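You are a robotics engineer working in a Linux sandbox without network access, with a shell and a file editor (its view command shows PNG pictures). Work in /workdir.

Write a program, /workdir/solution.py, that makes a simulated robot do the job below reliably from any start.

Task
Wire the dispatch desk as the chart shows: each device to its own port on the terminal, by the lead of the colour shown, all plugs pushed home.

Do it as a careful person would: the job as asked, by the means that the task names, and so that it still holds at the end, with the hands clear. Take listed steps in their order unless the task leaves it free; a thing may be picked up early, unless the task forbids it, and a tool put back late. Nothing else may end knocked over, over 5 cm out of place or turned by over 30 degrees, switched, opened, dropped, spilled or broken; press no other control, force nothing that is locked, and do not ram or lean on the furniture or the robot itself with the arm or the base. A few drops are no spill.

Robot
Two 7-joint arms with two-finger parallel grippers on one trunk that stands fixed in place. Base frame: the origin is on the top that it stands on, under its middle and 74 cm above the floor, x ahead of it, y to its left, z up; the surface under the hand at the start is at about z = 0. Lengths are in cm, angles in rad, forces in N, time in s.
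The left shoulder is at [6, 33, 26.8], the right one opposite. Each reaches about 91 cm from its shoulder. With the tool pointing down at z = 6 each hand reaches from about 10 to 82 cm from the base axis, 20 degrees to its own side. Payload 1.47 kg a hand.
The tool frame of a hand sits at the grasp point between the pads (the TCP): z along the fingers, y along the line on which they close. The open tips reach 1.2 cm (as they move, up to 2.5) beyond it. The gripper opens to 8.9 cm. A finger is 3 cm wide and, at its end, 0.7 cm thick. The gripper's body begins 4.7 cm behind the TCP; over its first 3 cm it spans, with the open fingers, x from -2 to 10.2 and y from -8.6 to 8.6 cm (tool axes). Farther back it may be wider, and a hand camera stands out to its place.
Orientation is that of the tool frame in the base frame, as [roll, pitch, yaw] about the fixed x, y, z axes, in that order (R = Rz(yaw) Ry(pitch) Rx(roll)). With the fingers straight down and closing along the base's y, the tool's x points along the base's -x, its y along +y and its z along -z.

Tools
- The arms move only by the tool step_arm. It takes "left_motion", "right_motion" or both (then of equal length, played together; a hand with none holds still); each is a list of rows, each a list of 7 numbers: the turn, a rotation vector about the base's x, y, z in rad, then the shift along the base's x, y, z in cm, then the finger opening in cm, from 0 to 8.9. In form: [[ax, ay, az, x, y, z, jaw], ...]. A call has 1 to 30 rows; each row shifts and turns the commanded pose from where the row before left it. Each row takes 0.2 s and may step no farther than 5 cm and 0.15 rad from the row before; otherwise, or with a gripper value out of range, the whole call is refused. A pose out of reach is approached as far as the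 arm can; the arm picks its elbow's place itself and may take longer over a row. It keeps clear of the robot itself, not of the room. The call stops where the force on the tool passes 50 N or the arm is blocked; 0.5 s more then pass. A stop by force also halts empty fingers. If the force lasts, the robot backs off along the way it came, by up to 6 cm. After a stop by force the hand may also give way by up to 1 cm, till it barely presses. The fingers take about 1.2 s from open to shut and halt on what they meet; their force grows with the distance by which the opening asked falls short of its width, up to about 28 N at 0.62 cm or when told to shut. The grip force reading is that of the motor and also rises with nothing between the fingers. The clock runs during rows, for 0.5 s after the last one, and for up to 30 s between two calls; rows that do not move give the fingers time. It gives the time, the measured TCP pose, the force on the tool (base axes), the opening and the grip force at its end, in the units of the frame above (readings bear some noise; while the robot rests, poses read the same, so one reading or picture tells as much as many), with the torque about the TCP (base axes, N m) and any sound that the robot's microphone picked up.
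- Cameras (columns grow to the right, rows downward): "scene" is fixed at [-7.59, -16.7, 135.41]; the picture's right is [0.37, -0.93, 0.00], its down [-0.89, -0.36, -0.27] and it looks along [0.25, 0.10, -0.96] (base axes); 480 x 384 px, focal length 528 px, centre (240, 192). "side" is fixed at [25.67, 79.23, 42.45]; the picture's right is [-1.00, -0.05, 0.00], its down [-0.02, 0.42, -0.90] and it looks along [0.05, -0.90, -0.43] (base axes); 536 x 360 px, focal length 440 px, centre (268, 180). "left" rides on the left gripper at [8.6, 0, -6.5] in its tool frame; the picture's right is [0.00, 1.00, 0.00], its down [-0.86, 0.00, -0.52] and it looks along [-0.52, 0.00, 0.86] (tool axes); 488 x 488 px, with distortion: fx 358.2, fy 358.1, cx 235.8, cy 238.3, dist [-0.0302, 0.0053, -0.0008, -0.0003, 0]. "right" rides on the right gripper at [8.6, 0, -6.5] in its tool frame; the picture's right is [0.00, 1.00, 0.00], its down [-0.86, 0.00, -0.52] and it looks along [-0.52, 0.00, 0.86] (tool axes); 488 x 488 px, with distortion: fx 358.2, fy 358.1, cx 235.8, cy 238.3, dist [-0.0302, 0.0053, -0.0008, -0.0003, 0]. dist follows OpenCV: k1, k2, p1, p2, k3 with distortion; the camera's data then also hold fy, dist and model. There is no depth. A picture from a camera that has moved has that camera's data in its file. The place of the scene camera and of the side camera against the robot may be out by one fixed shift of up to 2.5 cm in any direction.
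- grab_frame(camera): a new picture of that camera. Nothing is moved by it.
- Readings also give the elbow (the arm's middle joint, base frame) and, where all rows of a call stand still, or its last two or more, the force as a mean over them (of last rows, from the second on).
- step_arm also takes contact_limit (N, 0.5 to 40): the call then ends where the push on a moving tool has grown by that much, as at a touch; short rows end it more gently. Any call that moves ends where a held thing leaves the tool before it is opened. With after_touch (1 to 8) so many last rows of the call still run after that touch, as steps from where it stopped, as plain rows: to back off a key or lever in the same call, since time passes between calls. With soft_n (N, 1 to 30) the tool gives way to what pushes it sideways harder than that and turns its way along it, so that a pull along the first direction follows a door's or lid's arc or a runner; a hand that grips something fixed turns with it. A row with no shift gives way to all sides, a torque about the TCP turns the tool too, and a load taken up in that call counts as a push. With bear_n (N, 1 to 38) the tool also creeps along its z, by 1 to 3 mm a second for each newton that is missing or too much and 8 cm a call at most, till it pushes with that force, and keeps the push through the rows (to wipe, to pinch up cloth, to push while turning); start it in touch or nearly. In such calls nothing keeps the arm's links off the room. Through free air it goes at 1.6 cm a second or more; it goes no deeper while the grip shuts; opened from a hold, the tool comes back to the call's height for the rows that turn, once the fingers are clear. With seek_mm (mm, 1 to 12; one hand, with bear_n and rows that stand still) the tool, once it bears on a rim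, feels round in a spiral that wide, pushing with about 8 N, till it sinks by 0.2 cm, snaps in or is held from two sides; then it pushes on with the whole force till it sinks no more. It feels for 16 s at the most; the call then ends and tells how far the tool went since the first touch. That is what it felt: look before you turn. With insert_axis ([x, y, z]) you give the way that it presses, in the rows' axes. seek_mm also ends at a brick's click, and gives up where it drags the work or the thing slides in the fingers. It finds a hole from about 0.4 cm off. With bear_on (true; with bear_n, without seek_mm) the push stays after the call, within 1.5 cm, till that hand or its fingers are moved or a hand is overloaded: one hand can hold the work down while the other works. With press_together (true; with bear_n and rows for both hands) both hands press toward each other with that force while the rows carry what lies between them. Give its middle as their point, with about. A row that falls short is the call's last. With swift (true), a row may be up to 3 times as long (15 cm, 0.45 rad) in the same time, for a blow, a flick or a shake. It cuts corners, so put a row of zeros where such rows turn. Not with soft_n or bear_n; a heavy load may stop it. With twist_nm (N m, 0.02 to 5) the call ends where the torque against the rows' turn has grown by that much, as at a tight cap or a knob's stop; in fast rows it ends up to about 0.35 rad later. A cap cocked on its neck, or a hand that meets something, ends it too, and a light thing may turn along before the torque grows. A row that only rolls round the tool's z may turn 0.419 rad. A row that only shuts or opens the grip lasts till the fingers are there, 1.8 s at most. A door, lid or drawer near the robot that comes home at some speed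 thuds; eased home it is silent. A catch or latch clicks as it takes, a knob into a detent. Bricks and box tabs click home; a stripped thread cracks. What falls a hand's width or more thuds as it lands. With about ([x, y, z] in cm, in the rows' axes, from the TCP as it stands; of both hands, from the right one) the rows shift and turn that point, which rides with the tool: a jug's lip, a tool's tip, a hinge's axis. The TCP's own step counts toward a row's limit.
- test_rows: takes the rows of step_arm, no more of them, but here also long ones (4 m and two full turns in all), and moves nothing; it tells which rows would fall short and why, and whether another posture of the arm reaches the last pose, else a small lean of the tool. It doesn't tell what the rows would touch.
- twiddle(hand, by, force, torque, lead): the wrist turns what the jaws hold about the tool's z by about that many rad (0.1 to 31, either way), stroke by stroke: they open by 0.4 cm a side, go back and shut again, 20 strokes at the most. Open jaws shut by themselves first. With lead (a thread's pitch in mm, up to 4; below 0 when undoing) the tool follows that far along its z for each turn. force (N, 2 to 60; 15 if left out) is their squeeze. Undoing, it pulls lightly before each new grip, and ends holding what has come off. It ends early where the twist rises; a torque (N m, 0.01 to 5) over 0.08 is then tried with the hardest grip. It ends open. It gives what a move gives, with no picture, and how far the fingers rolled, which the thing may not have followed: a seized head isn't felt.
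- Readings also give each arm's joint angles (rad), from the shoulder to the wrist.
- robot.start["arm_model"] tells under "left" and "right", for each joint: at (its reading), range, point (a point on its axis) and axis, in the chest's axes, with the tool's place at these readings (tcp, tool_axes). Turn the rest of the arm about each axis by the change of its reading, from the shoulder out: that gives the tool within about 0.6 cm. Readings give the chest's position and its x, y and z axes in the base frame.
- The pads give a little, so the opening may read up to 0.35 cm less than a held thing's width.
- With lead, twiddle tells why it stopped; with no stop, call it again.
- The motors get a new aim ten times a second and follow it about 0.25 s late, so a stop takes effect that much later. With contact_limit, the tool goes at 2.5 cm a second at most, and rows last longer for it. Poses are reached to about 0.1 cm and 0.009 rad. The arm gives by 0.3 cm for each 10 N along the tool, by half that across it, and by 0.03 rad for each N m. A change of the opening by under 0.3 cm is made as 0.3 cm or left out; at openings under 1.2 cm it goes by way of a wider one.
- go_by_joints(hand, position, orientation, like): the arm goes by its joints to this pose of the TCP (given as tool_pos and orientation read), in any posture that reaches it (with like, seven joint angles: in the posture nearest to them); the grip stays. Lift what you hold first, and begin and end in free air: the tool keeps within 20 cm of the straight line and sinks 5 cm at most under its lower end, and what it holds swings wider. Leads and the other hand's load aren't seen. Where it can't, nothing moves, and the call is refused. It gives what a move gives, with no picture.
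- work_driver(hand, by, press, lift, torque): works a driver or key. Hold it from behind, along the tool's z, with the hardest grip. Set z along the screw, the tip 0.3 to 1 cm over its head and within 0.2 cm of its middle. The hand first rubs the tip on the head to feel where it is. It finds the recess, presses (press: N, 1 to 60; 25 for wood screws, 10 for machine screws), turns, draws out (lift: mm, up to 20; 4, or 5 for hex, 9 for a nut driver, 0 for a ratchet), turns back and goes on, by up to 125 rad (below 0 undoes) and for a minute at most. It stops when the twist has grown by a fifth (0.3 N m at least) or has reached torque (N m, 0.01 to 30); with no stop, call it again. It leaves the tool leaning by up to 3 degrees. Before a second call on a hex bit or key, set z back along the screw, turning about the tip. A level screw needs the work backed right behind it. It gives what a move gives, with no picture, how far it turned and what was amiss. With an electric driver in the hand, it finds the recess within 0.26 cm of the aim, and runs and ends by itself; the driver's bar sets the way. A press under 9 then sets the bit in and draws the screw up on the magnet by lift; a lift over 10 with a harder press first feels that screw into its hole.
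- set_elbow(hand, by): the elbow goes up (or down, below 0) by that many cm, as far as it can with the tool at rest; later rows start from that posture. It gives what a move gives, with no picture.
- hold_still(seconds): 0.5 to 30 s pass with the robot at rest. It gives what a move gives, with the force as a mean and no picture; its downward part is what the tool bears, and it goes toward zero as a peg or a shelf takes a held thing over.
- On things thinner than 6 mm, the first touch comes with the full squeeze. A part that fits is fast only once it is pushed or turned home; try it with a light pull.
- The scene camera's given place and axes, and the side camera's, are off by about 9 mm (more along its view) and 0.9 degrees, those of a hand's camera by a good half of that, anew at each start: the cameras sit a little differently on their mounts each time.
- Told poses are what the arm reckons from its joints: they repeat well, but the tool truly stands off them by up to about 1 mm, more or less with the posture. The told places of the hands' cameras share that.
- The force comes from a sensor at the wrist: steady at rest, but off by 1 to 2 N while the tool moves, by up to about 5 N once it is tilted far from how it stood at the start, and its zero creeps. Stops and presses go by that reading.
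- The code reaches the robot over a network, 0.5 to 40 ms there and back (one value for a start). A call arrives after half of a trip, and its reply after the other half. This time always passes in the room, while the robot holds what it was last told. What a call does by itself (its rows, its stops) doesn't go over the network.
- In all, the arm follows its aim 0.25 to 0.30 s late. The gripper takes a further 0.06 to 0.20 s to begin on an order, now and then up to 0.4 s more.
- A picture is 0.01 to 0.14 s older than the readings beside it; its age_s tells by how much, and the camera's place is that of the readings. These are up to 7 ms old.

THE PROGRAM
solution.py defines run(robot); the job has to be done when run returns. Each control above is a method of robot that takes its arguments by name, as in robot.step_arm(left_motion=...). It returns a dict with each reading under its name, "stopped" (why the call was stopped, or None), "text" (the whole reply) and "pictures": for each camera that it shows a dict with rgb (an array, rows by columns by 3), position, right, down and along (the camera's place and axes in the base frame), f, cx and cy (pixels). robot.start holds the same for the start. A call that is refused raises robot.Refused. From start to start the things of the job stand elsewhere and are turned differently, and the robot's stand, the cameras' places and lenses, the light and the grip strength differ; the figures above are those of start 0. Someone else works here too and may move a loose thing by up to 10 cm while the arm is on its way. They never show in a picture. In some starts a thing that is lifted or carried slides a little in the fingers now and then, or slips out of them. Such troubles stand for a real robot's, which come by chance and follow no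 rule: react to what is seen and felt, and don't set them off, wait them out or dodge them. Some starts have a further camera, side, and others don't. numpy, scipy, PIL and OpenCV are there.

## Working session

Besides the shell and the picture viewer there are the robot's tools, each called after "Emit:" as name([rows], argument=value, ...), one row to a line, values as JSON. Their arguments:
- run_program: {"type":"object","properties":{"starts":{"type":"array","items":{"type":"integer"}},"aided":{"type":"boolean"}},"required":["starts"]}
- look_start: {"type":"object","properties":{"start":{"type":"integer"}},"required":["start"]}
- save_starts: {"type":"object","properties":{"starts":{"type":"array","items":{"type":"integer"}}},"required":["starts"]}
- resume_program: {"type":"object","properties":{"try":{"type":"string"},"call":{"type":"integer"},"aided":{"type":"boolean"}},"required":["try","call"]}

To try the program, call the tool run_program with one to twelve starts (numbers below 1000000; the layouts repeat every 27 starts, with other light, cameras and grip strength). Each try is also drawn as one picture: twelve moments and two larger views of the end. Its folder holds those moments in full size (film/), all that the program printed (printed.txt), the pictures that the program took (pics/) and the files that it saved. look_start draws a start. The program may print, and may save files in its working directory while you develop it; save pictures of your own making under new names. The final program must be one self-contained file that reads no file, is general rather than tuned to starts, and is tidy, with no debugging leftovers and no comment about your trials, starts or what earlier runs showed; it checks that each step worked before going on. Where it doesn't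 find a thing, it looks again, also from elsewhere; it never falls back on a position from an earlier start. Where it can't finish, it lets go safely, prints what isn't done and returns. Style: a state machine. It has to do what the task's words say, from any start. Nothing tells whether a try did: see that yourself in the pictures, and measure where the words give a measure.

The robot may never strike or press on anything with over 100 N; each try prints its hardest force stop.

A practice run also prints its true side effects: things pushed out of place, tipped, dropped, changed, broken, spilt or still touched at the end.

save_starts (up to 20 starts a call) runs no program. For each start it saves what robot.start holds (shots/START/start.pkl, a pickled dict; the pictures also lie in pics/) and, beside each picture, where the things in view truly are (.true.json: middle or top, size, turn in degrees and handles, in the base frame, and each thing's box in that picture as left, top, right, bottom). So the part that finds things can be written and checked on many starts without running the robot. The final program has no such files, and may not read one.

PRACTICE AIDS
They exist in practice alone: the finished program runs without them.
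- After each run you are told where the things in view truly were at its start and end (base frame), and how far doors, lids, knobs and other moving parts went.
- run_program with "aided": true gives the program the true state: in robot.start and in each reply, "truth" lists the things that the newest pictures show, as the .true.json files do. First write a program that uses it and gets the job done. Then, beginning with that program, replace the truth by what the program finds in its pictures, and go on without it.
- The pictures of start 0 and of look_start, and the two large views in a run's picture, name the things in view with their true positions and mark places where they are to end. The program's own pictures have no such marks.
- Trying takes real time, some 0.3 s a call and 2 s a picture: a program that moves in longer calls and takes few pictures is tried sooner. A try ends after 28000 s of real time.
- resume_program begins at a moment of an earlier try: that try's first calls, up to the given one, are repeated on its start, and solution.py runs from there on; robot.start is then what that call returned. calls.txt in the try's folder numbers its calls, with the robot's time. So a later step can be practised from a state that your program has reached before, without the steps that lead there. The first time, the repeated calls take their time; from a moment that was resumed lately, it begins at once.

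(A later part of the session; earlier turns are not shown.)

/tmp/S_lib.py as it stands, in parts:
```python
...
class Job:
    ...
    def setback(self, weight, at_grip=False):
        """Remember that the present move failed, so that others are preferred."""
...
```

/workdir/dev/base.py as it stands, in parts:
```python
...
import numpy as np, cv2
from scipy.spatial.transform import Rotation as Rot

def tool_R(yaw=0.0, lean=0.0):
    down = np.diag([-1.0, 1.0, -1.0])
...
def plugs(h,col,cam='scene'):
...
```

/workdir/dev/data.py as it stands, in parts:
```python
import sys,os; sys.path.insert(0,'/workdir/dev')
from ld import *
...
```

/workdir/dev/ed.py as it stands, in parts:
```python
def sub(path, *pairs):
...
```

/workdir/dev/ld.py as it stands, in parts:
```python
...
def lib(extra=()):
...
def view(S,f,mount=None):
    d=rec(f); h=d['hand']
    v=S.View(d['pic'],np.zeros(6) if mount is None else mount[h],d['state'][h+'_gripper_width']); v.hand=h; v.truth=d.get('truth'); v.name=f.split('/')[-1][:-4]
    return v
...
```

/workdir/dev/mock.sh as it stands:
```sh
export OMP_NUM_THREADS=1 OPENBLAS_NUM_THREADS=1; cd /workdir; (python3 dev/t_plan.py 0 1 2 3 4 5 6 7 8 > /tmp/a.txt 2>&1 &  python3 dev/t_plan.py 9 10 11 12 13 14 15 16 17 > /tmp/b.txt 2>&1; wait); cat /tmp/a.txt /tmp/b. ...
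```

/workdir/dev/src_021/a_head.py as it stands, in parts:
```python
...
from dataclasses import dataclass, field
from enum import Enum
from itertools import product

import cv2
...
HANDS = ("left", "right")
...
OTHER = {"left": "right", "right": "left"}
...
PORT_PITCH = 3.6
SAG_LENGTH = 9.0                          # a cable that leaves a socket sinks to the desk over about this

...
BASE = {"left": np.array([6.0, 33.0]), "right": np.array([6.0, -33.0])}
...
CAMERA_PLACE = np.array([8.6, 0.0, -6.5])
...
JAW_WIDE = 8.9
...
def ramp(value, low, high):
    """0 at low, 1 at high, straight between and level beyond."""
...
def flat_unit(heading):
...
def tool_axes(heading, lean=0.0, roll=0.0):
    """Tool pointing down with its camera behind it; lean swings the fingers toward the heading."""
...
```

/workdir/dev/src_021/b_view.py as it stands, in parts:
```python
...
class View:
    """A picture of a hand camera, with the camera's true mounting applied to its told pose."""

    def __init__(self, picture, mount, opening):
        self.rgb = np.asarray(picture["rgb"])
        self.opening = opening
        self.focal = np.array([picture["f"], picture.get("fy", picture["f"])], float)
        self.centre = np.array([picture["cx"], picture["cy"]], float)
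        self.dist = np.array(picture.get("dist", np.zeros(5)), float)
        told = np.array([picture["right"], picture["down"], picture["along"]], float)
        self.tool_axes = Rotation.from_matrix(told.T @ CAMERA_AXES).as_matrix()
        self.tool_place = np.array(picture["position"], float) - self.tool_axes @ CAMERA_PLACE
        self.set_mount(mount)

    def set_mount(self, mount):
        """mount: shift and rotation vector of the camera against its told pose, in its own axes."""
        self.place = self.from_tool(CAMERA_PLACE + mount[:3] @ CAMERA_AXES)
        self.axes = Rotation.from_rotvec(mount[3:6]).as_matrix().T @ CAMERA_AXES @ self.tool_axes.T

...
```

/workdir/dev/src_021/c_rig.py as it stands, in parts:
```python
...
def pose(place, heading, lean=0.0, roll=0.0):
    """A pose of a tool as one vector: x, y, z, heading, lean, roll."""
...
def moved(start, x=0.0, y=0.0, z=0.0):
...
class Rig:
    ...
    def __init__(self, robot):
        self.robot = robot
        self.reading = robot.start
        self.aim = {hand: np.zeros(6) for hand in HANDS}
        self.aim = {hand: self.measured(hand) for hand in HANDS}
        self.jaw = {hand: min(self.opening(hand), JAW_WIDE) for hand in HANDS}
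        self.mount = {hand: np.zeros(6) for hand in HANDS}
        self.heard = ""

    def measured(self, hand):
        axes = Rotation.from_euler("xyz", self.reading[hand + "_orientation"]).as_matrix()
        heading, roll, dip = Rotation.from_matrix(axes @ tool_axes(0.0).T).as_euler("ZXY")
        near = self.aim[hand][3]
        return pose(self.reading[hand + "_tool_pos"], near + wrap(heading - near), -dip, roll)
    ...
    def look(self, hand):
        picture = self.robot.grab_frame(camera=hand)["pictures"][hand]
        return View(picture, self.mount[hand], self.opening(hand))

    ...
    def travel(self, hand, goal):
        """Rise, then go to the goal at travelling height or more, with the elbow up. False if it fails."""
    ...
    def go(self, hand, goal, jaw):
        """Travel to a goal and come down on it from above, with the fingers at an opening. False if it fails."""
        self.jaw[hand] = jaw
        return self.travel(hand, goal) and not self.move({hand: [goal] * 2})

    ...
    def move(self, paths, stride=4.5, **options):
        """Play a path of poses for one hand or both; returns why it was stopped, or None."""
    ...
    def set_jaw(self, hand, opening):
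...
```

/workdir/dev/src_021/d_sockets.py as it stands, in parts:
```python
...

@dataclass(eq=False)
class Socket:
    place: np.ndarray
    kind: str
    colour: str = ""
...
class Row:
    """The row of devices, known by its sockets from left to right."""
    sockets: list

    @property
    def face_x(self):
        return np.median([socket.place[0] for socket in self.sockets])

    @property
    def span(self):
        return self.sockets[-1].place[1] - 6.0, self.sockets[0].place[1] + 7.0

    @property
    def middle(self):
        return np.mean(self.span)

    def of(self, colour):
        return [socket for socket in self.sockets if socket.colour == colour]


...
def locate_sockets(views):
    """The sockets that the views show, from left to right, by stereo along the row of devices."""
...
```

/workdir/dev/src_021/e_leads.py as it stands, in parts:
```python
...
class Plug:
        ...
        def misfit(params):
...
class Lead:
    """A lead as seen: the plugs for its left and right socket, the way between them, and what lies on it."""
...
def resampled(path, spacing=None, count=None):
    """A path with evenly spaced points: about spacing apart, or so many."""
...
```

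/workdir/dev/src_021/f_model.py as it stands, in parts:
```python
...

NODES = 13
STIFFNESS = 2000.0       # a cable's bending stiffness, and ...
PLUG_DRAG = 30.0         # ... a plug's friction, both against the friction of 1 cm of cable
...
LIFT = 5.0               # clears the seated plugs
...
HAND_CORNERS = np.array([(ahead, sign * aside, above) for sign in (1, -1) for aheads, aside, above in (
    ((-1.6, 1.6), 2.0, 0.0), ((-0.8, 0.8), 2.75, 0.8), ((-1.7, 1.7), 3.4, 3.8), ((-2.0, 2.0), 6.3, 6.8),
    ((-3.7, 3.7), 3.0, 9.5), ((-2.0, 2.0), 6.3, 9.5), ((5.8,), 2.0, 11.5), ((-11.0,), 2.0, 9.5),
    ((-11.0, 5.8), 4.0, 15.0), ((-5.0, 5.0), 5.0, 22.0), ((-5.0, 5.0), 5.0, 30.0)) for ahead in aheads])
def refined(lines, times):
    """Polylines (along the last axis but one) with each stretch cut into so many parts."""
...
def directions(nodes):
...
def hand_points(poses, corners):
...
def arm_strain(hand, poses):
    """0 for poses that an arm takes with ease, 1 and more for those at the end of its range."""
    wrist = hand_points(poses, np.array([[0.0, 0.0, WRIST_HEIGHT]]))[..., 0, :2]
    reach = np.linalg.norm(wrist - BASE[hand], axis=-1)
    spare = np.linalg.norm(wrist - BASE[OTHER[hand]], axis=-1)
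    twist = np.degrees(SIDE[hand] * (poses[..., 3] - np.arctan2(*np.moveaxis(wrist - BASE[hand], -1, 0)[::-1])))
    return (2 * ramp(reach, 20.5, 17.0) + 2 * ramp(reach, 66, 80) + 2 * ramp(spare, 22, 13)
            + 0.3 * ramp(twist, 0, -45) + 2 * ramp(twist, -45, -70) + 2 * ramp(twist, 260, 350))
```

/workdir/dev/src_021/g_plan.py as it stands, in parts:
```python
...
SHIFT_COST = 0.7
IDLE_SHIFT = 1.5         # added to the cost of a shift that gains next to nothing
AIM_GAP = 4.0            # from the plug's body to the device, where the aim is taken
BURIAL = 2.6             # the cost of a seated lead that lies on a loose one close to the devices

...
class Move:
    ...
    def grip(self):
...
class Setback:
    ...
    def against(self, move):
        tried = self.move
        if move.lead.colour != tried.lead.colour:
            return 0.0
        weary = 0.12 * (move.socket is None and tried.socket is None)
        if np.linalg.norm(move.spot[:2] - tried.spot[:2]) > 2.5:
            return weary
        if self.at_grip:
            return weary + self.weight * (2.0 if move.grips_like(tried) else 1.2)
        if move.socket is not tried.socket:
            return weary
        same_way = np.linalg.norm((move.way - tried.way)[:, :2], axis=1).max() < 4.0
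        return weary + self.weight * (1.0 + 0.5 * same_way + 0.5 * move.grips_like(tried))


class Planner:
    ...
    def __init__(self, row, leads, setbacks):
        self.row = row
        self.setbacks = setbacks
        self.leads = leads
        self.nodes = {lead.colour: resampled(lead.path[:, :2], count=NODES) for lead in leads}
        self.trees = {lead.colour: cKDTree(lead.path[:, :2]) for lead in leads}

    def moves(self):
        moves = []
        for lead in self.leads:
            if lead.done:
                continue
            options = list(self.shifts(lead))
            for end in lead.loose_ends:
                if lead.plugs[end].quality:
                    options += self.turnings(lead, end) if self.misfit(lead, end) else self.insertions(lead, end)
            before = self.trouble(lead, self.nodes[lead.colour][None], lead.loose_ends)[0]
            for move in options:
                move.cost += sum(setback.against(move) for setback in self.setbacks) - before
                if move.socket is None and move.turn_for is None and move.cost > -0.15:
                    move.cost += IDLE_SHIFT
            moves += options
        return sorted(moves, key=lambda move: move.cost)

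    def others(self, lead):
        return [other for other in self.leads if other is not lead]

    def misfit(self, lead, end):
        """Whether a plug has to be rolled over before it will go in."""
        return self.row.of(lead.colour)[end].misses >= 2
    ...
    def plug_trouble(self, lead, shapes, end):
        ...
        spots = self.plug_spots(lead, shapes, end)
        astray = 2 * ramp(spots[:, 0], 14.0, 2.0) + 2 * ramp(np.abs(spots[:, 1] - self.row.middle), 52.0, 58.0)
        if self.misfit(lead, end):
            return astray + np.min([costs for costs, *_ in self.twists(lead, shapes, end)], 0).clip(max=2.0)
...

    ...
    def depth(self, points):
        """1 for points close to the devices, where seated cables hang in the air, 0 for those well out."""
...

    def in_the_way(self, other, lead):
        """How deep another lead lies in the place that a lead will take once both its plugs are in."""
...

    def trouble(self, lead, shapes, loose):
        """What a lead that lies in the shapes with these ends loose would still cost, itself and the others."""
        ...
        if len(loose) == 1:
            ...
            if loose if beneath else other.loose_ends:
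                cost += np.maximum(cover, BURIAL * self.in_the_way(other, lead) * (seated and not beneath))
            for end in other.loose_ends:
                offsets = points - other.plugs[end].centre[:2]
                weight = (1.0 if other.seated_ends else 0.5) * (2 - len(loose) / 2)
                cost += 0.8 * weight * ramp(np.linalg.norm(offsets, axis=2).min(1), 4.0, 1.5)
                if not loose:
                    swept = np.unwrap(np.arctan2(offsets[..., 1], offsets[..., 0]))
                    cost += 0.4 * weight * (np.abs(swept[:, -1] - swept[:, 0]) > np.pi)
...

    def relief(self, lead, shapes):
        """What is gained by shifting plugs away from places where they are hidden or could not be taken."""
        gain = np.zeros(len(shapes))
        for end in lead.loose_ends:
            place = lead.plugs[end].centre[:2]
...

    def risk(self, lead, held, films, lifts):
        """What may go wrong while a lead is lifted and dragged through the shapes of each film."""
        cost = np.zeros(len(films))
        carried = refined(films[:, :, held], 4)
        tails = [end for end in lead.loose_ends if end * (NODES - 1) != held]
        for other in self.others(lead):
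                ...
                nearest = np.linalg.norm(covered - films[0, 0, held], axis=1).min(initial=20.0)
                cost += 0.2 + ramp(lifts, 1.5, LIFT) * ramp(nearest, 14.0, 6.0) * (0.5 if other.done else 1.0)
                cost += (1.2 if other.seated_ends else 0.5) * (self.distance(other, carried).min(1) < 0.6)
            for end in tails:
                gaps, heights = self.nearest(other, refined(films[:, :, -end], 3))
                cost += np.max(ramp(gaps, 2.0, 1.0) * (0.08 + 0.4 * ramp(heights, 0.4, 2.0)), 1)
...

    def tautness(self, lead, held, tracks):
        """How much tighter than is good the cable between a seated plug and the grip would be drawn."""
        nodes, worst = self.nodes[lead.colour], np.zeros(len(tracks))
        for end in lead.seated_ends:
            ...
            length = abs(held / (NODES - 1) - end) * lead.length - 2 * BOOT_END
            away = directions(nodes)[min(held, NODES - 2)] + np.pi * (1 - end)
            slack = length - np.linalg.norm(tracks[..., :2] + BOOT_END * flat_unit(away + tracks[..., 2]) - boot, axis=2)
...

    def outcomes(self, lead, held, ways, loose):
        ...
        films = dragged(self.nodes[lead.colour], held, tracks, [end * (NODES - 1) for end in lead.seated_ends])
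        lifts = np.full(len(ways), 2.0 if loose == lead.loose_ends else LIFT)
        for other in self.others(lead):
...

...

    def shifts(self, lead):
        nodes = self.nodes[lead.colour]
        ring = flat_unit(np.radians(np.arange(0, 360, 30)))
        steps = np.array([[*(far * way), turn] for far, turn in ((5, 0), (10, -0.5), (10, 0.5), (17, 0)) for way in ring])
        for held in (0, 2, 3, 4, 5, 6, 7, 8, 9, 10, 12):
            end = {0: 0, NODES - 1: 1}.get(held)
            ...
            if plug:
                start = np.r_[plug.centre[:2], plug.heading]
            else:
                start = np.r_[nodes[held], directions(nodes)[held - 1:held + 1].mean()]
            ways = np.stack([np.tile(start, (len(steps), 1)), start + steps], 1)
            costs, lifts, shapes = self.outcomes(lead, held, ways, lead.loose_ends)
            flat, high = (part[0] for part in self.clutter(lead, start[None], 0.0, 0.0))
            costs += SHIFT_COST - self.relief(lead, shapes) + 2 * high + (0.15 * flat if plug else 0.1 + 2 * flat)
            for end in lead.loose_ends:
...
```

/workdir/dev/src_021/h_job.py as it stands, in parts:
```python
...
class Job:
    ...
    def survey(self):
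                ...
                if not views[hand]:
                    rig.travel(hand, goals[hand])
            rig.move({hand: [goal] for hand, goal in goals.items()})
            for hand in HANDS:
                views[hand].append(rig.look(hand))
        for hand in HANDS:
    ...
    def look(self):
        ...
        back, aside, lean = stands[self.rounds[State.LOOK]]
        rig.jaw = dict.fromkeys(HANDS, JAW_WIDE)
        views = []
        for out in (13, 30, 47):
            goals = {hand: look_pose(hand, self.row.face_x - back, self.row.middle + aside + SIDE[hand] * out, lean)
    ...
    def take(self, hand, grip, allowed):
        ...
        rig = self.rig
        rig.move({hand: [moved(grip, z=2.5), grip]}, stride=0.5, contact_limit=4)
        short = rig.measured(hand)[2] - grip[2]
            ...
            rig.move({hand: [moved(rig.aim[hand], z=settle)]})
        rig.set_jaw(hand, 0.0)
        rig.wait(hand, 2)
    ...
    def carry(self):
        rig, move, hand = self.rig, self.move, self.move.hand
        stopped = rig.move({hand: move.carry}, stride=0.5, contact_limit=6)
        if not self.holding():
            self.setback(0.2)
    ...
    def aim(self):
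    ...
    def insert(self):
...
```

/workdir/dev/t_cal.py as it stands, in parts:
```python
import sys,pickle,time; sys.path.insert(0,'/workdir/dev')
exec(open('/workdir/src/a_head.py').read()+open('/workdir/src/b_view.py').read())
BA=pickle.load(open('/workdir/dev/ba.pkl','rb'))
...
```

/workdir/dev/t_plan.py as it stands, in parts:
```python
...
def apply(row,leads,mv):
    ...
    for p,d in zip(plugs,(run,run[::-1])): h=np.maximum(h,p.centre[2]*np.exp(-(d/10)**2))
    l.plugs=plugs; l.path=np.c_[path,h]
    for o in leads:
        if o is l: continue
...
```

```bash
cd /workdir; cat > /tmp/e2.py <<'EOF'
import sys; sys.path.insert(0,'/workdir/dev')
from ed import sub
sub('src/a_head.py',
("from enum import Enum\n","from enum import Enum\nfrom functools import cached_property\n"),
("SAG_LENGTH = 9.0 ","NODES = 13                                # points by which a lead is modelled\nSAG_LENGTH = 9.0 "))
sub('src/b_view.py',
("    def __init__(self, picture, mount, opening):","    def __init__(self, picture, seat, mount, opening):"),
('''    """A picture of a hand camera, with the camera's true mounting applied to its told pose."""''',
 '''    """A picture of a hand camera. seat is the camera's told place on the tool, mount how it truly sits."""'''),
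("self.tool_axes @ CAMERA_PLACE\n","self.tool_axes @ seat\n"),
("of the camera against its told pose, in","of the camera against its nominal pose, in"))
sub('src/c_rig.py',
("""        self.heard = ""

    def measured(self, hand):
        axes = Rotation.from_euler("xyz", self.reading[hand + "_orientation"]).as_matrix()
        heading, roll, dip = Rotation.from_matrix(axes @ tool_axes(0.0).T).as_euler("ZXY")
""","""        self.seat = {hand: (robot.start["pictures"][hand]["position"] - self.aim[hand][:3]) @ self.axes(hand)
                     for hand in HANDS}
        self.heard = ""

    def axes(self, hand):
        return Rotation.from_euler("xyz", self.reading[hand + "_orientation"]).as_matrix()

    def measured(self, hand):
        heading, roll, dip = Rotation.from_matrix(self.axes(hand) @ tool_axes(0.0).T).as_euler("ZXY")
"""),
("View(picture, self.mount[hand]","View(picture, self.seat[hand], self.mount[hand]"),
("""        self.jaw[hand] = jaw
        return self.travel(hand, goal) and not self.move({hand: [goal] * 2})""",
"""        if not self.travel(hand, goal):
            return False
        self.jaw[hand] = jaw
        return not self.move({hand: [goal] * 2})"""))
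sub('src/d_sockets.py',
("""    def of(self, colour):""","""    def overhang(self, points):
        \"\"\"How far points lie outside the part of the desk on which a lead is safe from the edges.\"\"\"
        return np.max([self.span[0] - 7 - points[..., 1], points[..., 1] - self.span[1] - 10, 8 - points[..., 0]], 0)

    def of(self, colour):"""))
sub('src/e_leads.py',
("""    @property
    def solid(self):""","""    @cached_property
    def nodes(self):
        return resampled(self.path[:, :2], count=NODES)

    @cached_property
    def solid(self):"""))
sub('src/f_model.py',
("NODES = 13\n",""),
("""    spare = np.linalg.norm(wrist - BASE[OTHER[hand]], axis=-1)
""","""    spare = np.linalg.norm(hand_points(poses, HAND_CORNERS)[..., :2] - BASE[OTHER[hand]], axis=-1).min(-1)
"""),
("2 * ramp(spare, 22, 13)","2 * ramp(spare, 15.5, 13)"))
sub('src/g_plan.py',
("""        self.nodes = {lead.colour: resampled(lead.path[:, :2], count=NODES) for lead in leads}
""",""),
("nodes, worst = self.nodes[lead.colour], np.zeros(len(tracks))","worst = np.zeros(len(tracks))"),
("away = directions(nodes)[min","away = directions(lead.nodes)[min"),
("self.nodes[lead.colour]","lead.nodes"),
("""        weary = 0.12 * (move.socket is None and tried.socket is None)
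""","""        weary = 0.0
        if move.socket is None and tried.socket is None and not move.turn_for:
            weary = 0.12 + 0.8 * ramp(np.linalg.norm(move.shape - tried.lead.nodes, axis=1).mean(), 5.0, 2.0)
"""),
("""        astray = 2 * ramp(spots[:, 0], 14.0, 2.0) + 2 * ramp(np.abs(spots[:, 1] - self.row.middle), 52.0, 58.0)
""","""        astray = 0.2 * np.maximum(self.row.overhang(spots) + 5, 0)
"""),
("""        cost = np.zeros(len(films))
        carried = refined(films[:, :, held], 4)
""","""        overhang = np.maximum(self.row.overhang(films).max(2), 0)
        cost = 2 * (overhang.max(1) - overhang[:, 0])
        carried, points = refined(films[:, :, held], 4), refined(films, 3)
        aloft = np.abs(np.linspace(0, 1, points.shape[2]) - held / (NODES - 1)) * lead.length < 1.6 * lifts[:, None]
"""),
("""            for end in tails:
                gaps, heights""","""            for end in other.loose_ends:
                gaps = np.linalg.norm(points - other.plugs[end].centre[:2], axis=3)
                swept = ramp(np.where(aloft[:, None], 9.0, gaps).min(2), 2.2, 1.2)
                cost += SWEEP * (swept.max(1) - swept[:, 0])
            for end in tails:
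                gaps, heights"""),
("BURIAL = 2.6 ","SWEEP = 0.5              # the cost of dragging a cable across another lead's loose plug\nBURIAL = 2.6 "),
("lifts = np.full(len(ways), 2.0 if loose == lead.loose_ends else LIFT)",
 "low = loose == lead.loose_ends and (lead.under or 0 < held < NODES - 1)\n        lifts = np.full(len(ways), 2.0 if low else LIFT)"),
("""        ring = flat_unit(np.radians(np.arange(0, 360, 30)))
        steps = np.array([[*(far * way), turn] for far, turn in ((5, 0), (10, -0.5), (10, 0.5), (17, 0)) for way in ring])
""",""),
("""                start = np.r_[plug.centre[:2], plug.heading]
            else:
                start = np.r_[nodes[held], directions(nodes)[held - 1:held + 1].mean()]
""","""                start, steps = np.r_[plug.centre[:2], plug.heading], np.vstack([SHIFTS, PULLS * (1 - 2 * end)])
            else:
                start, steps = np.r_[nodes[held], directions(nodes)[held - 1:held + 1].mean()], SHIFTS
"""),
("else 0.1 + 2 * flat)","else 0.25 + 2 * flat)"),
("""

@dataclass
class Move:""","""
# Shifts that are weighed, as x, y and turn: short ones all round, and long pulls toward a plug's own side.
SHIFTS = np.array([[*(far * flat_unit(way)), turn] for far, turn in ((5, 0), (10, -0.5), (10, 0.5), (17, 0))
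                   for way in np.radians(np.arange(0, 360, 30))])
PULLS = np.array([[x, y, 0.0] for x in (-12, -6, 0, 6, 12) for y in (22, 30, 38)])


@dataclass
class Move:"""))
sub('src/h_job.py',
("""        rig.jaw = dict.fromkeys(HANDS, JAW_WIDE)
        views = []
""","""        views = []
"""),
("""                rig.travel(hand, goals[hand])
            rig.move({hand: [goal] for hand, goal in goals.items()})
            views += ""","""                rig.travel(hand, goals[hand])
            rig.jaw = dict.fromkeys(HANDS, JAW_WIDE)
            rig.move({hand: [goal] for hand, goal in goals.items()})
            views += """),
(("""        rig.move({hand: [moved(grip, z=2.5), grip]}""","""        rig.set_jaw(hand, 0.0)"""),
"""        heights = [2.5, 0.6, 0.4, 0.2, 0.1, 0.0] + [-0.1, -0.2] * bool(grip[5])
        rig.move({hand: [moved(grip, z=height) for height in heights]}, stride=0.5, contact_limit=4)
        short = rig.measured(hand)[2] - grip[2]
        if short > allowed:
            return False
        # The lower finger of a rolled hand rises as it shuts, so it is set on the desk with a light push.
        settle = -0.45 * abs(np.sin(grip[5])) if short < 0.25 and grip[5] else 0.12 * (short > 0.15)
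        if settle:
            rig.move({hand: [moved(rig.aim[hand], z=settle)]})
"""),
("""        stopped = rig.move({hand: move.carry}, stride=0.5, contact_limit=6)
""","""        stopped = (rig.move({hand: [moved(rig.aim[hand], z=0.6)]}, stride=0.3)
                   or rig.move({hand: move.carry}, stride=0.5, contact_limit=6))
"""))
sub('dev/ld.py',
("    v=S.View(d['pic'],np.zeros(6)","    from scipy.spatial.transform import Rotation as R\n    seat=(np.array(d['pic']['position'])-d['state'][h+'_tool_pos'])@R.from_euler('xyz',d['state'][h+'_orientation']).as_matrix()\n    v=S.View(d['pic'],seat,np.zeros(6)"))
sub('dev/t_plan.py',
("    l.plugs=plugs; l.path=np.c_[path,h]\n","    old=l; l=S.Lead(l.colour,plugs,np.c_[path,h],l.under); leads[[x is old for x in leads].index(True)]=l\n"))
EOF
python3 /tmp/e2.py; cat > /tmp/t.py <<'EOF'
import sys; sys.path.insert(0,'/workdir/dev')
from data import *
S=lib(); np.set_printoptions(precision=2,suppress=True,linewidth=200)
for r in (18,22,23,25):
    vs=views(S,f'/workdir/runs/021_start{r}','survey'); so=S.locate_sockets(vs); P=np.array([s.place for s in so]); print(r,P[0,0].round(2),P[:,1],P[:,2])
EOF
python3 /tmp/t.py; time bash dev/mock.sh
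```

```text
18 39.02 [ 31.57  17.05   5.25   1.64  -1.96  -5.56  -9.17 -18.99 -29.   -39.48] [3.32 3.31 3.36 3.35 3.34 3.33 3.33 3.32 3.37 3.37]
22 39.07 [ 51.63  37.07  25.26  21.66  18.13  14.46  10.86   1.07  -8.94 -19.43] [3.38 3.43 3.42 3.45 3.4  3.39 3.43 3.4  3.31 3.31]
23 39.03 [ 31.48  17.02   5.2    1.57  -2.02  -5.66  -9.27 -19.06 -29.04 -39.53] [3.32 3.35 3.37 3.38 3.38 3.37 3.35 3.33 3.3  3.29]
25 39.03 [ 31.45  16.97   5.14   1.54  -2.06  -5.65  -9.28 -19.09 -29.11 -39.59] [3.38 3.36 3.34 3.31 3.32 3.3  3.3  3.3  3.29 3.29]
0 wp bp28 rp28 wp(1.6) gp16(1.7) rp(1.9) bp(2.1) rI(2.0)* bp wI wI. rI* bc bI bI yI(0.3) yI gI gI 43s
1 rp22 bI gp wp rI. gI(0.7).. gI.. bI(0.5). rI. wI. wI. yp yI(0.6) yI 27s
2 rp28 bI bI. gI.. gI. wI. wI. rI rI yI yI 19s
3 wp28 bp yp wI(0.4) bp bI(1.8).. bI. rp wp16 wI rI rI gI. gI yI yI 33s
4 wI rp wI yp bp bp28 yI(0.7). yI rI(0.9)* bI. rI bI gI gI 26s
5 gp28 bp(1.7) rp16(1.7) rc bI bI. wI. wI. rI. rI. yI yI gI gI 28s
6 rp bp16 wp bI(1.8). bp. wI. wI. rI rI bI yI yI 19s
7 bI bI. gI. gI.. wp.. yp rI. rI wI(0.9) wI yI(1.6) yc(1.9) yI 19s
8 gc wp bp22 rp yp16(2.1) rp(2.0) gp(2.2) bI(1.9). rI. bc. rI.* bc. bI. gI wp16 gI wI wI yI yI 43s
moves 133 buried 4
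9 rp16 bI yp22 wp bI wI wI rI rI yI yI gI gI 24s
10 bI bI. wI. wI. gI. gI. yI yI rI rI 16s
11 wp16 gp bp28 rp16(1.6) bI(1.5).. bI.. wI.. wI.. gp16. gI. gI.. rI rI yp(1.6) yI(0.8) yI 32s
12 bI wp16 bI. wI. wI. gI. gI. rI. rp. rI. yI yI 21s
13 wc bp16 yp28 rp(1.5) bI* yp bI(0.9)* yI. wp16 yI wI.. wI gI gI rI rI 35s
14 rp22 bI. bI. rI rI wI wI yI yI gI gI 18s
15 yp16 wp16 bI bI. yp gI(1.0). gI wI(0.5) wp16 wI rI rI yI(1.4) yI 27s
16 gp22 rp16 wp28 bp wp bc rp16 yI(0.7). bp yI wI wI rI rI bI bI gI gI 40s
17 wp rp16 gp16 bp16(1.7) wp16(2.0) yp(1.7) gp(1.9) rp(1.9) bp(2.1) yp(2.1) gI(2.2). gI.. wI(1.5).. wI.* bp. rI. rI bI bI yI(0.6) yI 50s
moves 131 buried 3
real	4m22.273s
user	8m32.087s
sys	0m3.314s
```

```bash
cd /workdir; export OMP_NUM_THREADS=1; python3 dev/t_plan.py 0 17
```

```text
0 wp bp28 rp28 wp(1.6) gp16(1.7) rp(1.9) bp(2.1) rI(2.0)* bp wI wI. rI* bc bI bI yI(0.3) yI gI gI 43s
17 wp rp16 gp16 bp16(1.7) wp16(2.0) yp(1.7) gp(1.9) rp(1.9) bp(2.1) yp(2.1) gI(2.2). gI.. wI(1.5).. wI.* bp. rI. rI bI bI yI(0.6) yI 60s
moves 40 buried 3
```

View /workdir/dev/v/m.png

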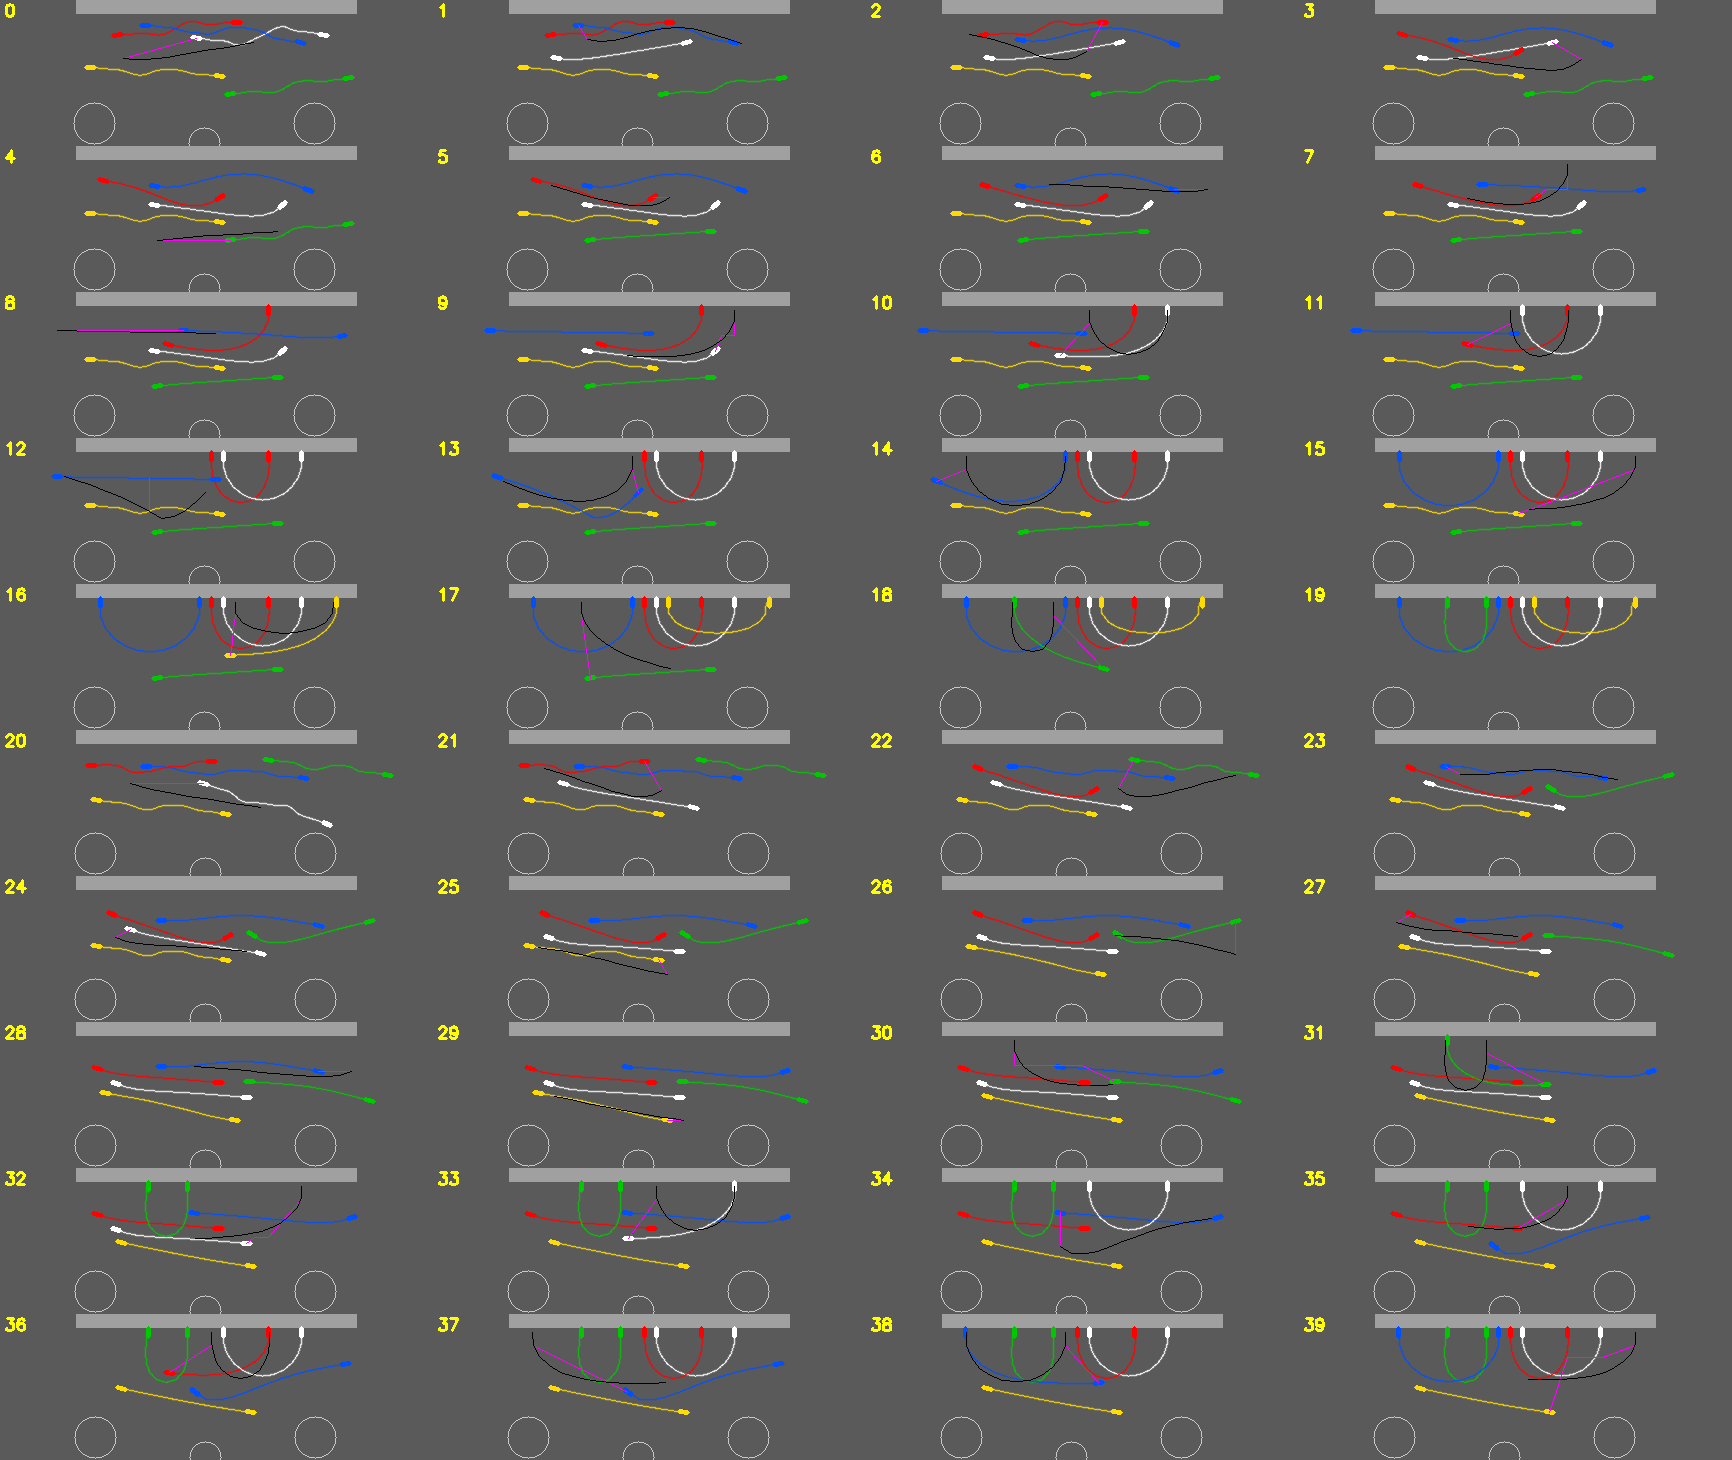

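```bash
cd /workdir; cat > /tmp/e3.py <<'EOF'
import sys; sys.path.insert(0,'/workdir/dev')
from ed import sub
sub('src/g_plan.py',
("IDLE_SHIFT = 1.5 ","IDLE_SHIFT = 2.2 "),
(("    def moves(self):","    def others("),
'''    def moves(self):
        """All the moves worth trying, the best first."""
        moves = []
        for lead in self.leads:
            for end in lead.loose_ends:
                if lead.plugs[end].quality:
                    moves += self.priced(lead, (self.turnings if self.misfit(lead, end) else self.insertions)(lead, end))
        waiting = min(moves, key=lambda move: move.cost).lead if moves else None
        for lead in self.leads:
            for move in self.priced(lead, self.shifts(lead, waiting)) if lead.loose_ends else []:
                move.cost += IDLE_SHIFT * (move.cost > -0.15)
                moves.append(move)
        return sorted(moves, key=lambda move: move.cost)

    def priced(self, lead, moves):
        """The moves, with their costs counted from the lead's present trouble and raised by setbacks."""
        present = self.trouble(lead, lead.nodes[None], lead.loose_ends)[0]
        for move in moves:
            move.cost += sum(setback.against(move) for setback in self.setbacks) - present
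            yield move

'''),
(("    def in_the_way(","    def trouble("),
'''    def in_the_way(self, points, lead):
        """How deep the points lie in the place that a lead will take once both its plugs are in."""
        left, right = (socket.place[1] for socket in self.row.of(lead.colour))
        return np.max(self.depth(points) * (points[..., 1] < left + 2) * (points[..., 1] > right - 2), -1, initial=0.0)

'''),
("cost += np.maximum(cover, BURIAL * self.in_the_way(other, lead) * (seated and not beneath))",
 "doomed = self.in_the_way(other.path[other.path[:, 2] < 0.9], lead) * (seated and not beneath)\n                cost += np.maximum(cover, BURIAL * doomed)"),
('''    def relief(self, lead, shapes):
        """What is gained by shifting plugs away from places where they are hidden or could not be taken."""
        gain = np.zeros(len(shapes))
''','''    def relief(self, lead, shapes, waiting):
        """What a shift gains by making way for the lead that waits, and by moving plugs that could not be taken."""
        gain = np.zeros(len(shapes))
        if waiting and waiting is not lead and not lead.seated_ends:
            before, after = (self.in_the_way(refined(nodes, 3), waiting) for nodes in (lead.nodes, shapes))
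            gain += BURIAL * (before - after)
'''),
("def shifts(self, lead):","def shifts(self, lead, waiting):"),
("self.relief(lead, shapes)","self.relief(lead, shapes, waiting)"))
sub('src/e_leads.py',
("""    @property
    def done(self):
        return not self.loose_ends

""",""),
("@dataclass\nclass Lead:","@dataclass(eq=False)\nclass Lead:"))
sub('src/g_plan.py',("(0.5 if other.done else 1.0)","(1.0 if other.loose_ends else 0.5)"))
EOF
python3 /tmp/e3.py; grep -n "\.done" src/*.py dev/*.py; time bash dev/mock.sh
```

```text
dev/t_rod.py:10:        if not b or b[0].done or '== carry' not in L[k-1] or abs(a.length-b[0].length)>2: continue
0 wp rp28 bp28 wI(1.6)* bp wI bp yI yI bc rI rI bI bI gI gI 42s
1 rp22 rp16 yp16 bp16 bI(0.3). gp28. wI.. gI.. gI. wI. bI. rI. rI. yI yI 46s
2 rp28 bI bI. gI.. gI. wI. wI. rI rI yI yI 26s
3 bp16 wp16 bp rI. rI. wI(0.6). wI gI. gI bI(0.7) bI yI yI 38s
4 wI rp wI yp bp bc rI(0.4). rI gI. gI yI(0.8). bp16. yI bI bI 36s
5 gp28 bI(1.8)*. rp22. bI. wI. wI. yI yI rp16 rc rI rI gI gI 30s
6 bc wI rp wI bp rI rI bI(0.8) bI yI yI 21s
7 bI bI. wp. gI. gI.. yp rI. rI wI(0.9) wI yI(1.6) yc(2.6) yI 26s
8 gc wp bp22 rp28 bI bI. gI(0.6).. rp. gI(0.7).. yI.. yI.. wI.. wI.. rI(2.6) rI 39s
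moves 123 buried 2
9 bp16 wI yp22 rp16 wI yI yI bp rI. rI bI(0.8) bI gI gI 35s
10 bI bI. wI. wI. gI. gI. yI yI rI rI 24s
11 wp16 bp28 bp gp16 bc rI rI gI(0.6) gI. wI(0.8) wI bI. bI yp(2.3) yI(0.8) yI 46s
12 bI wp16 bI. wI. wI. gI. gI. rI. rp. rI. yI yI 28s
13 wc yp28 rp bI bI. wI. wI. yI yI gI gI rI rI 35s
14 rp22 bI bI wI wI yI yI gp16 rI rI gI gI 24s
15 yp16 wp16 bI bI. yp gI(1.0). gI wI(0.5) wp16 wI rI rI yI(1.4) yI 35s
16 bc gp22 wp28 wp wc rp16 yI. yI(1.0)* bc rp16 rI rI wI(1.0). bI wI bI gI gI 50s
17 wp16 rp16 gp16 rp bp gI(0.3) gI(0.7). bI(1.1).. bI.. yI(0.3).. yI.. wI.. wI.. rp16 rI rI 41s
moves 125 buried 1
real	5m18.431s
user	9m56.611s
sys	0m4.500s
```

```bash
cd /workdir && ls && ls dev src && wc -l src/*.py && cat dev/x_run.py && cat dev/x_log.py
```

```text
dev
pics
runs
shots
solution.py
src
start0
dev:
ba.pkl
ba.py
base.py
build.py
data.py
ed.py
fails.py
finger.py
finger2.py
geo.py
hand.pkl
lay.pkl
ld.py
lg.sh
mk_hand.py
mk_lay.py
mk_resume.py
mock.sh
mont.py
mounts.pkl
pics.py
rolled.py
seq.py
src_014
src_021
t_ba.py
t_cal.py
t_hand.py
t_hand2.py
t_inhand.py
t_inhand2.py
t_inhand3.py
t_leads.py
t_move.py
t_plan.py
t_pre.py
t_refit.py
t_rod.py
t_sock2.py
t_white.py
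v
x_collect.py
x_exp.py
x_log.py
x_res.py
x_run.py
x_state.py
x_turn.py

src:
a_head.py
b_view.py
c_rig.py
d_sockets.py
e_leads.py
f_model.py
g_plan.py
h_job.py
   81 src/a_head.py
  143 src/b_view.py
  151 src/c_rig.py
  122 src/d_sockets.py
  396 src/e_leads.py
  107 src/f_model.py
  349 src/g_plan.py
  368 src/h_job.py
 1717 total


import copy, traceback
def _wrap(name):
    f = getattr(Job, name)
    def g(self):
        spy = self.rig.robot; spy.tag = name; t = time.time()
        log(f'== {name}')
        out = f(self) if name != 'look' or time.time() - T0 < CAP else State.FINISH
        if name == 'survey':
            pickle.dump(dict(self.rig.mount), open('mounts.pkl', 'wb')); log('   sockets', [s.place.round(2).tolist() for s in self.row.sockets] if self.row else None)
        if name == 'look':
            log('   leads', [(l.colour, round(float(l.length), 1), l.loose_ends, l.under or '', [round(float(p.quality), 2) for p in l.plugs]) for l in self.leads])
        if name == 'plan' and out == State.APPROACH:
            m = self.move
            tag = f"{m.lead.colour[0]}{'I' if m.socket else 'T' if m.turn_for else 'p' if m.plug else 'c'}{m.hand[0].upper()}{abs(round(np.degrees(m.style.get('roll', 0)))) or ''}"
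            log(f'   MOVE {self.rounds[State.PLAN]} {tag} cost {m.cost:.2f} way {(m.way * [1, 1, 57.3]).round(0).tolist()} style {({k: round(float(v), 2) for k, v in m.style.items()})} lift {m.lift:.1f} clock {spy.last["clock"]} real {time.time() - T0:.0f} call {spy.calls}')
            SEQ.append(tag)
            plain = lambda l: dict(colour=l.colour, path=l.path, under=l.under, plugs=[(p.centre, p.axes, p.socket is not None) for p in l.plugs])
            pickle.dump(dict(sockets=[dict(vars(s)) for s in self.row.sockets], leads=[plain(l) for l in self.leads], pic=spy.n, tag=tag, colour=m.lead.colour, way=m.way, shape=m.shape, cost=m.cost), open(f'm{self.rounds[State.PLAN]:02d}.pkl', 'wb'))
        EXPECT = dict(approach=['grip'], grip=['carry'], carry=['aim', 'put_down', 'turn'], aim=['insert'], insert=['release'], check=['check', 'finish', 'look'], look=['plan'], plan=['approach'], survey=['chart'], chart=['look'], press=[])
        if name in EXPECT and out.value not in EXPECT[name]: SEQ.append(f'!{name}>{out.value}')
        elif name == 'insert' and not self.move.socket.snapped: SEQ.append('!nosnap')
        elif name == 'carry' and self.move.socket and out.value != 'aim': SEQ.append('!stop')
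        return out
    setattr(Job, name, g)
CAP = 5400; SEQ = []; T0 = time.time()
for _s in State: _wrap(_s.value)
_fit = fit_plug
def fit_plug(views, colour, guess, spread):
    p = _fit(views, colour, guess, spread)
    if len(views) == 1:
        log('   fit', colour, 'q%.2f' % p.quality, p.centre, 'd', (p.centre - guess.centre) @ guess.axes, np.degrees(Rotation.from_matrix(guess.axes.T @ p.axes).as_rotvec()))
    return p
_grip = fit_gripped_plug
def fit_gripped_plug(view, colour, guess):
    p = _grip(view, colour, guess)
    if colour == 'white':
        log('   fit', colour, 'q%.2f' % p.quality, p.centre, 'd', (p.centre - guess.centre) @ guess.axes, np.degrees(Rotation.from_matrix(guess.axes.T @ p.axes).as_rotvec()))
    return p
_reaches = Rig.reaches
def reaches(self, hand, path):
    ok = _reaches(self, hand, path)
    if not ok: log('   refused', hand, [(p * [1, 1, 1, 57.3, 57.3, 57.3]).round().astype(int).tolist() for p in path[-7:]], self.robot.tested[:300])
    return ok
Rig.reaches = reaches
def run(robot):
    spy = Spy(robot)
    try:
        Job(spy).run()
    except Exception:
        log(traceback.format_exc()); print(traceback.format_exc()[-400:])
    print(' '.join(SEQ), 'clock %.0f real %.0f' % (spy.last['clock'], time.time() - T0))


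# ---- development logging
import pickle, time
LOG = open('log.txt', 'w', buffering=1)
np.set_printoptions(precision=2, suppress=True, linewidth=200)
def log(*a): print(*a, file=LOG)
class Spy:
    def __init__(s, robot):
        s._r = robot; s.start = robot.start; s.Refused = robot.Refused; s.n = 0; s.last = robot.start; s.tag = ''; s.calls = 0
    def grab_frame(s, camera):
        r = s._r.grab_frame(camera=camera); s.calls += 1
        pic = dict(r['pictures'][camera])
        name = f'p{s.n:03d}_{camera}{"_" + s.tag if s.tag else ""}'; s.n += 1
        rgb = pic.pop('rgb'); pic['png'] = cv2.imencode('.png', np.asarray(rgb)[..., ::-1])[1]
        pickle.dump(dict(pic=pic, state={k: v for k, v in s.last.items() if k not in ('pictures', 'truth')}, truth=r.get('truth')), open(name + '.pkl', 'wb'))
        log('   pic', name)
        return r
    def test_rows(s, **kw):
        s.calls += 1
        s.tested = 'refused'; r = s._r.test_rows(**kw); s.tested = r['text']
        return r
    def __getattr__(s, name):
        f = getattr(s._r, name)
        def call(**kw):
            t = time.time(); l = s.last = f(**kw); s.calls += 1
            hands = [h for h in HANDS if h + '_motion' in kw or kw.get('hand') == h]
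            opts = {k: v for k, v in kw.items() if 'motion' not in k}
            for h in hands:
                ax = Rotation.from_euler('xyz', l[h + '_orientation']).as_matrix()
                hd, rl, dp = Rotation.from_matrix(ax @ tool_axes(0.0).T).as_euler('ZXY', degrees=True)
                log(f"   #{s.calls} [{l['clock']}] {name if name != 'step_arm' else ''}{h[0]} {l[h+'_tool_pos']} h{hd:.1f} l{-dp:.1f} r{rl:.1f} F{l[h+'_ft_force']} w{l[h+'_gripper_width']} q{np.round(l[h+'_joint angles'],1).tolist()} {opts or ''} {l['stopped'] or ''} ({time.time()-t:.0f}s)")
            extra = [t for t in l['text'].split('\n') if t.strip() and not t.startswith(('clock', 'left_', 'right_', 'chest', 'left joints', 'right joints'))]
            if extra: log('       ', extra)
            return l
        return call
```

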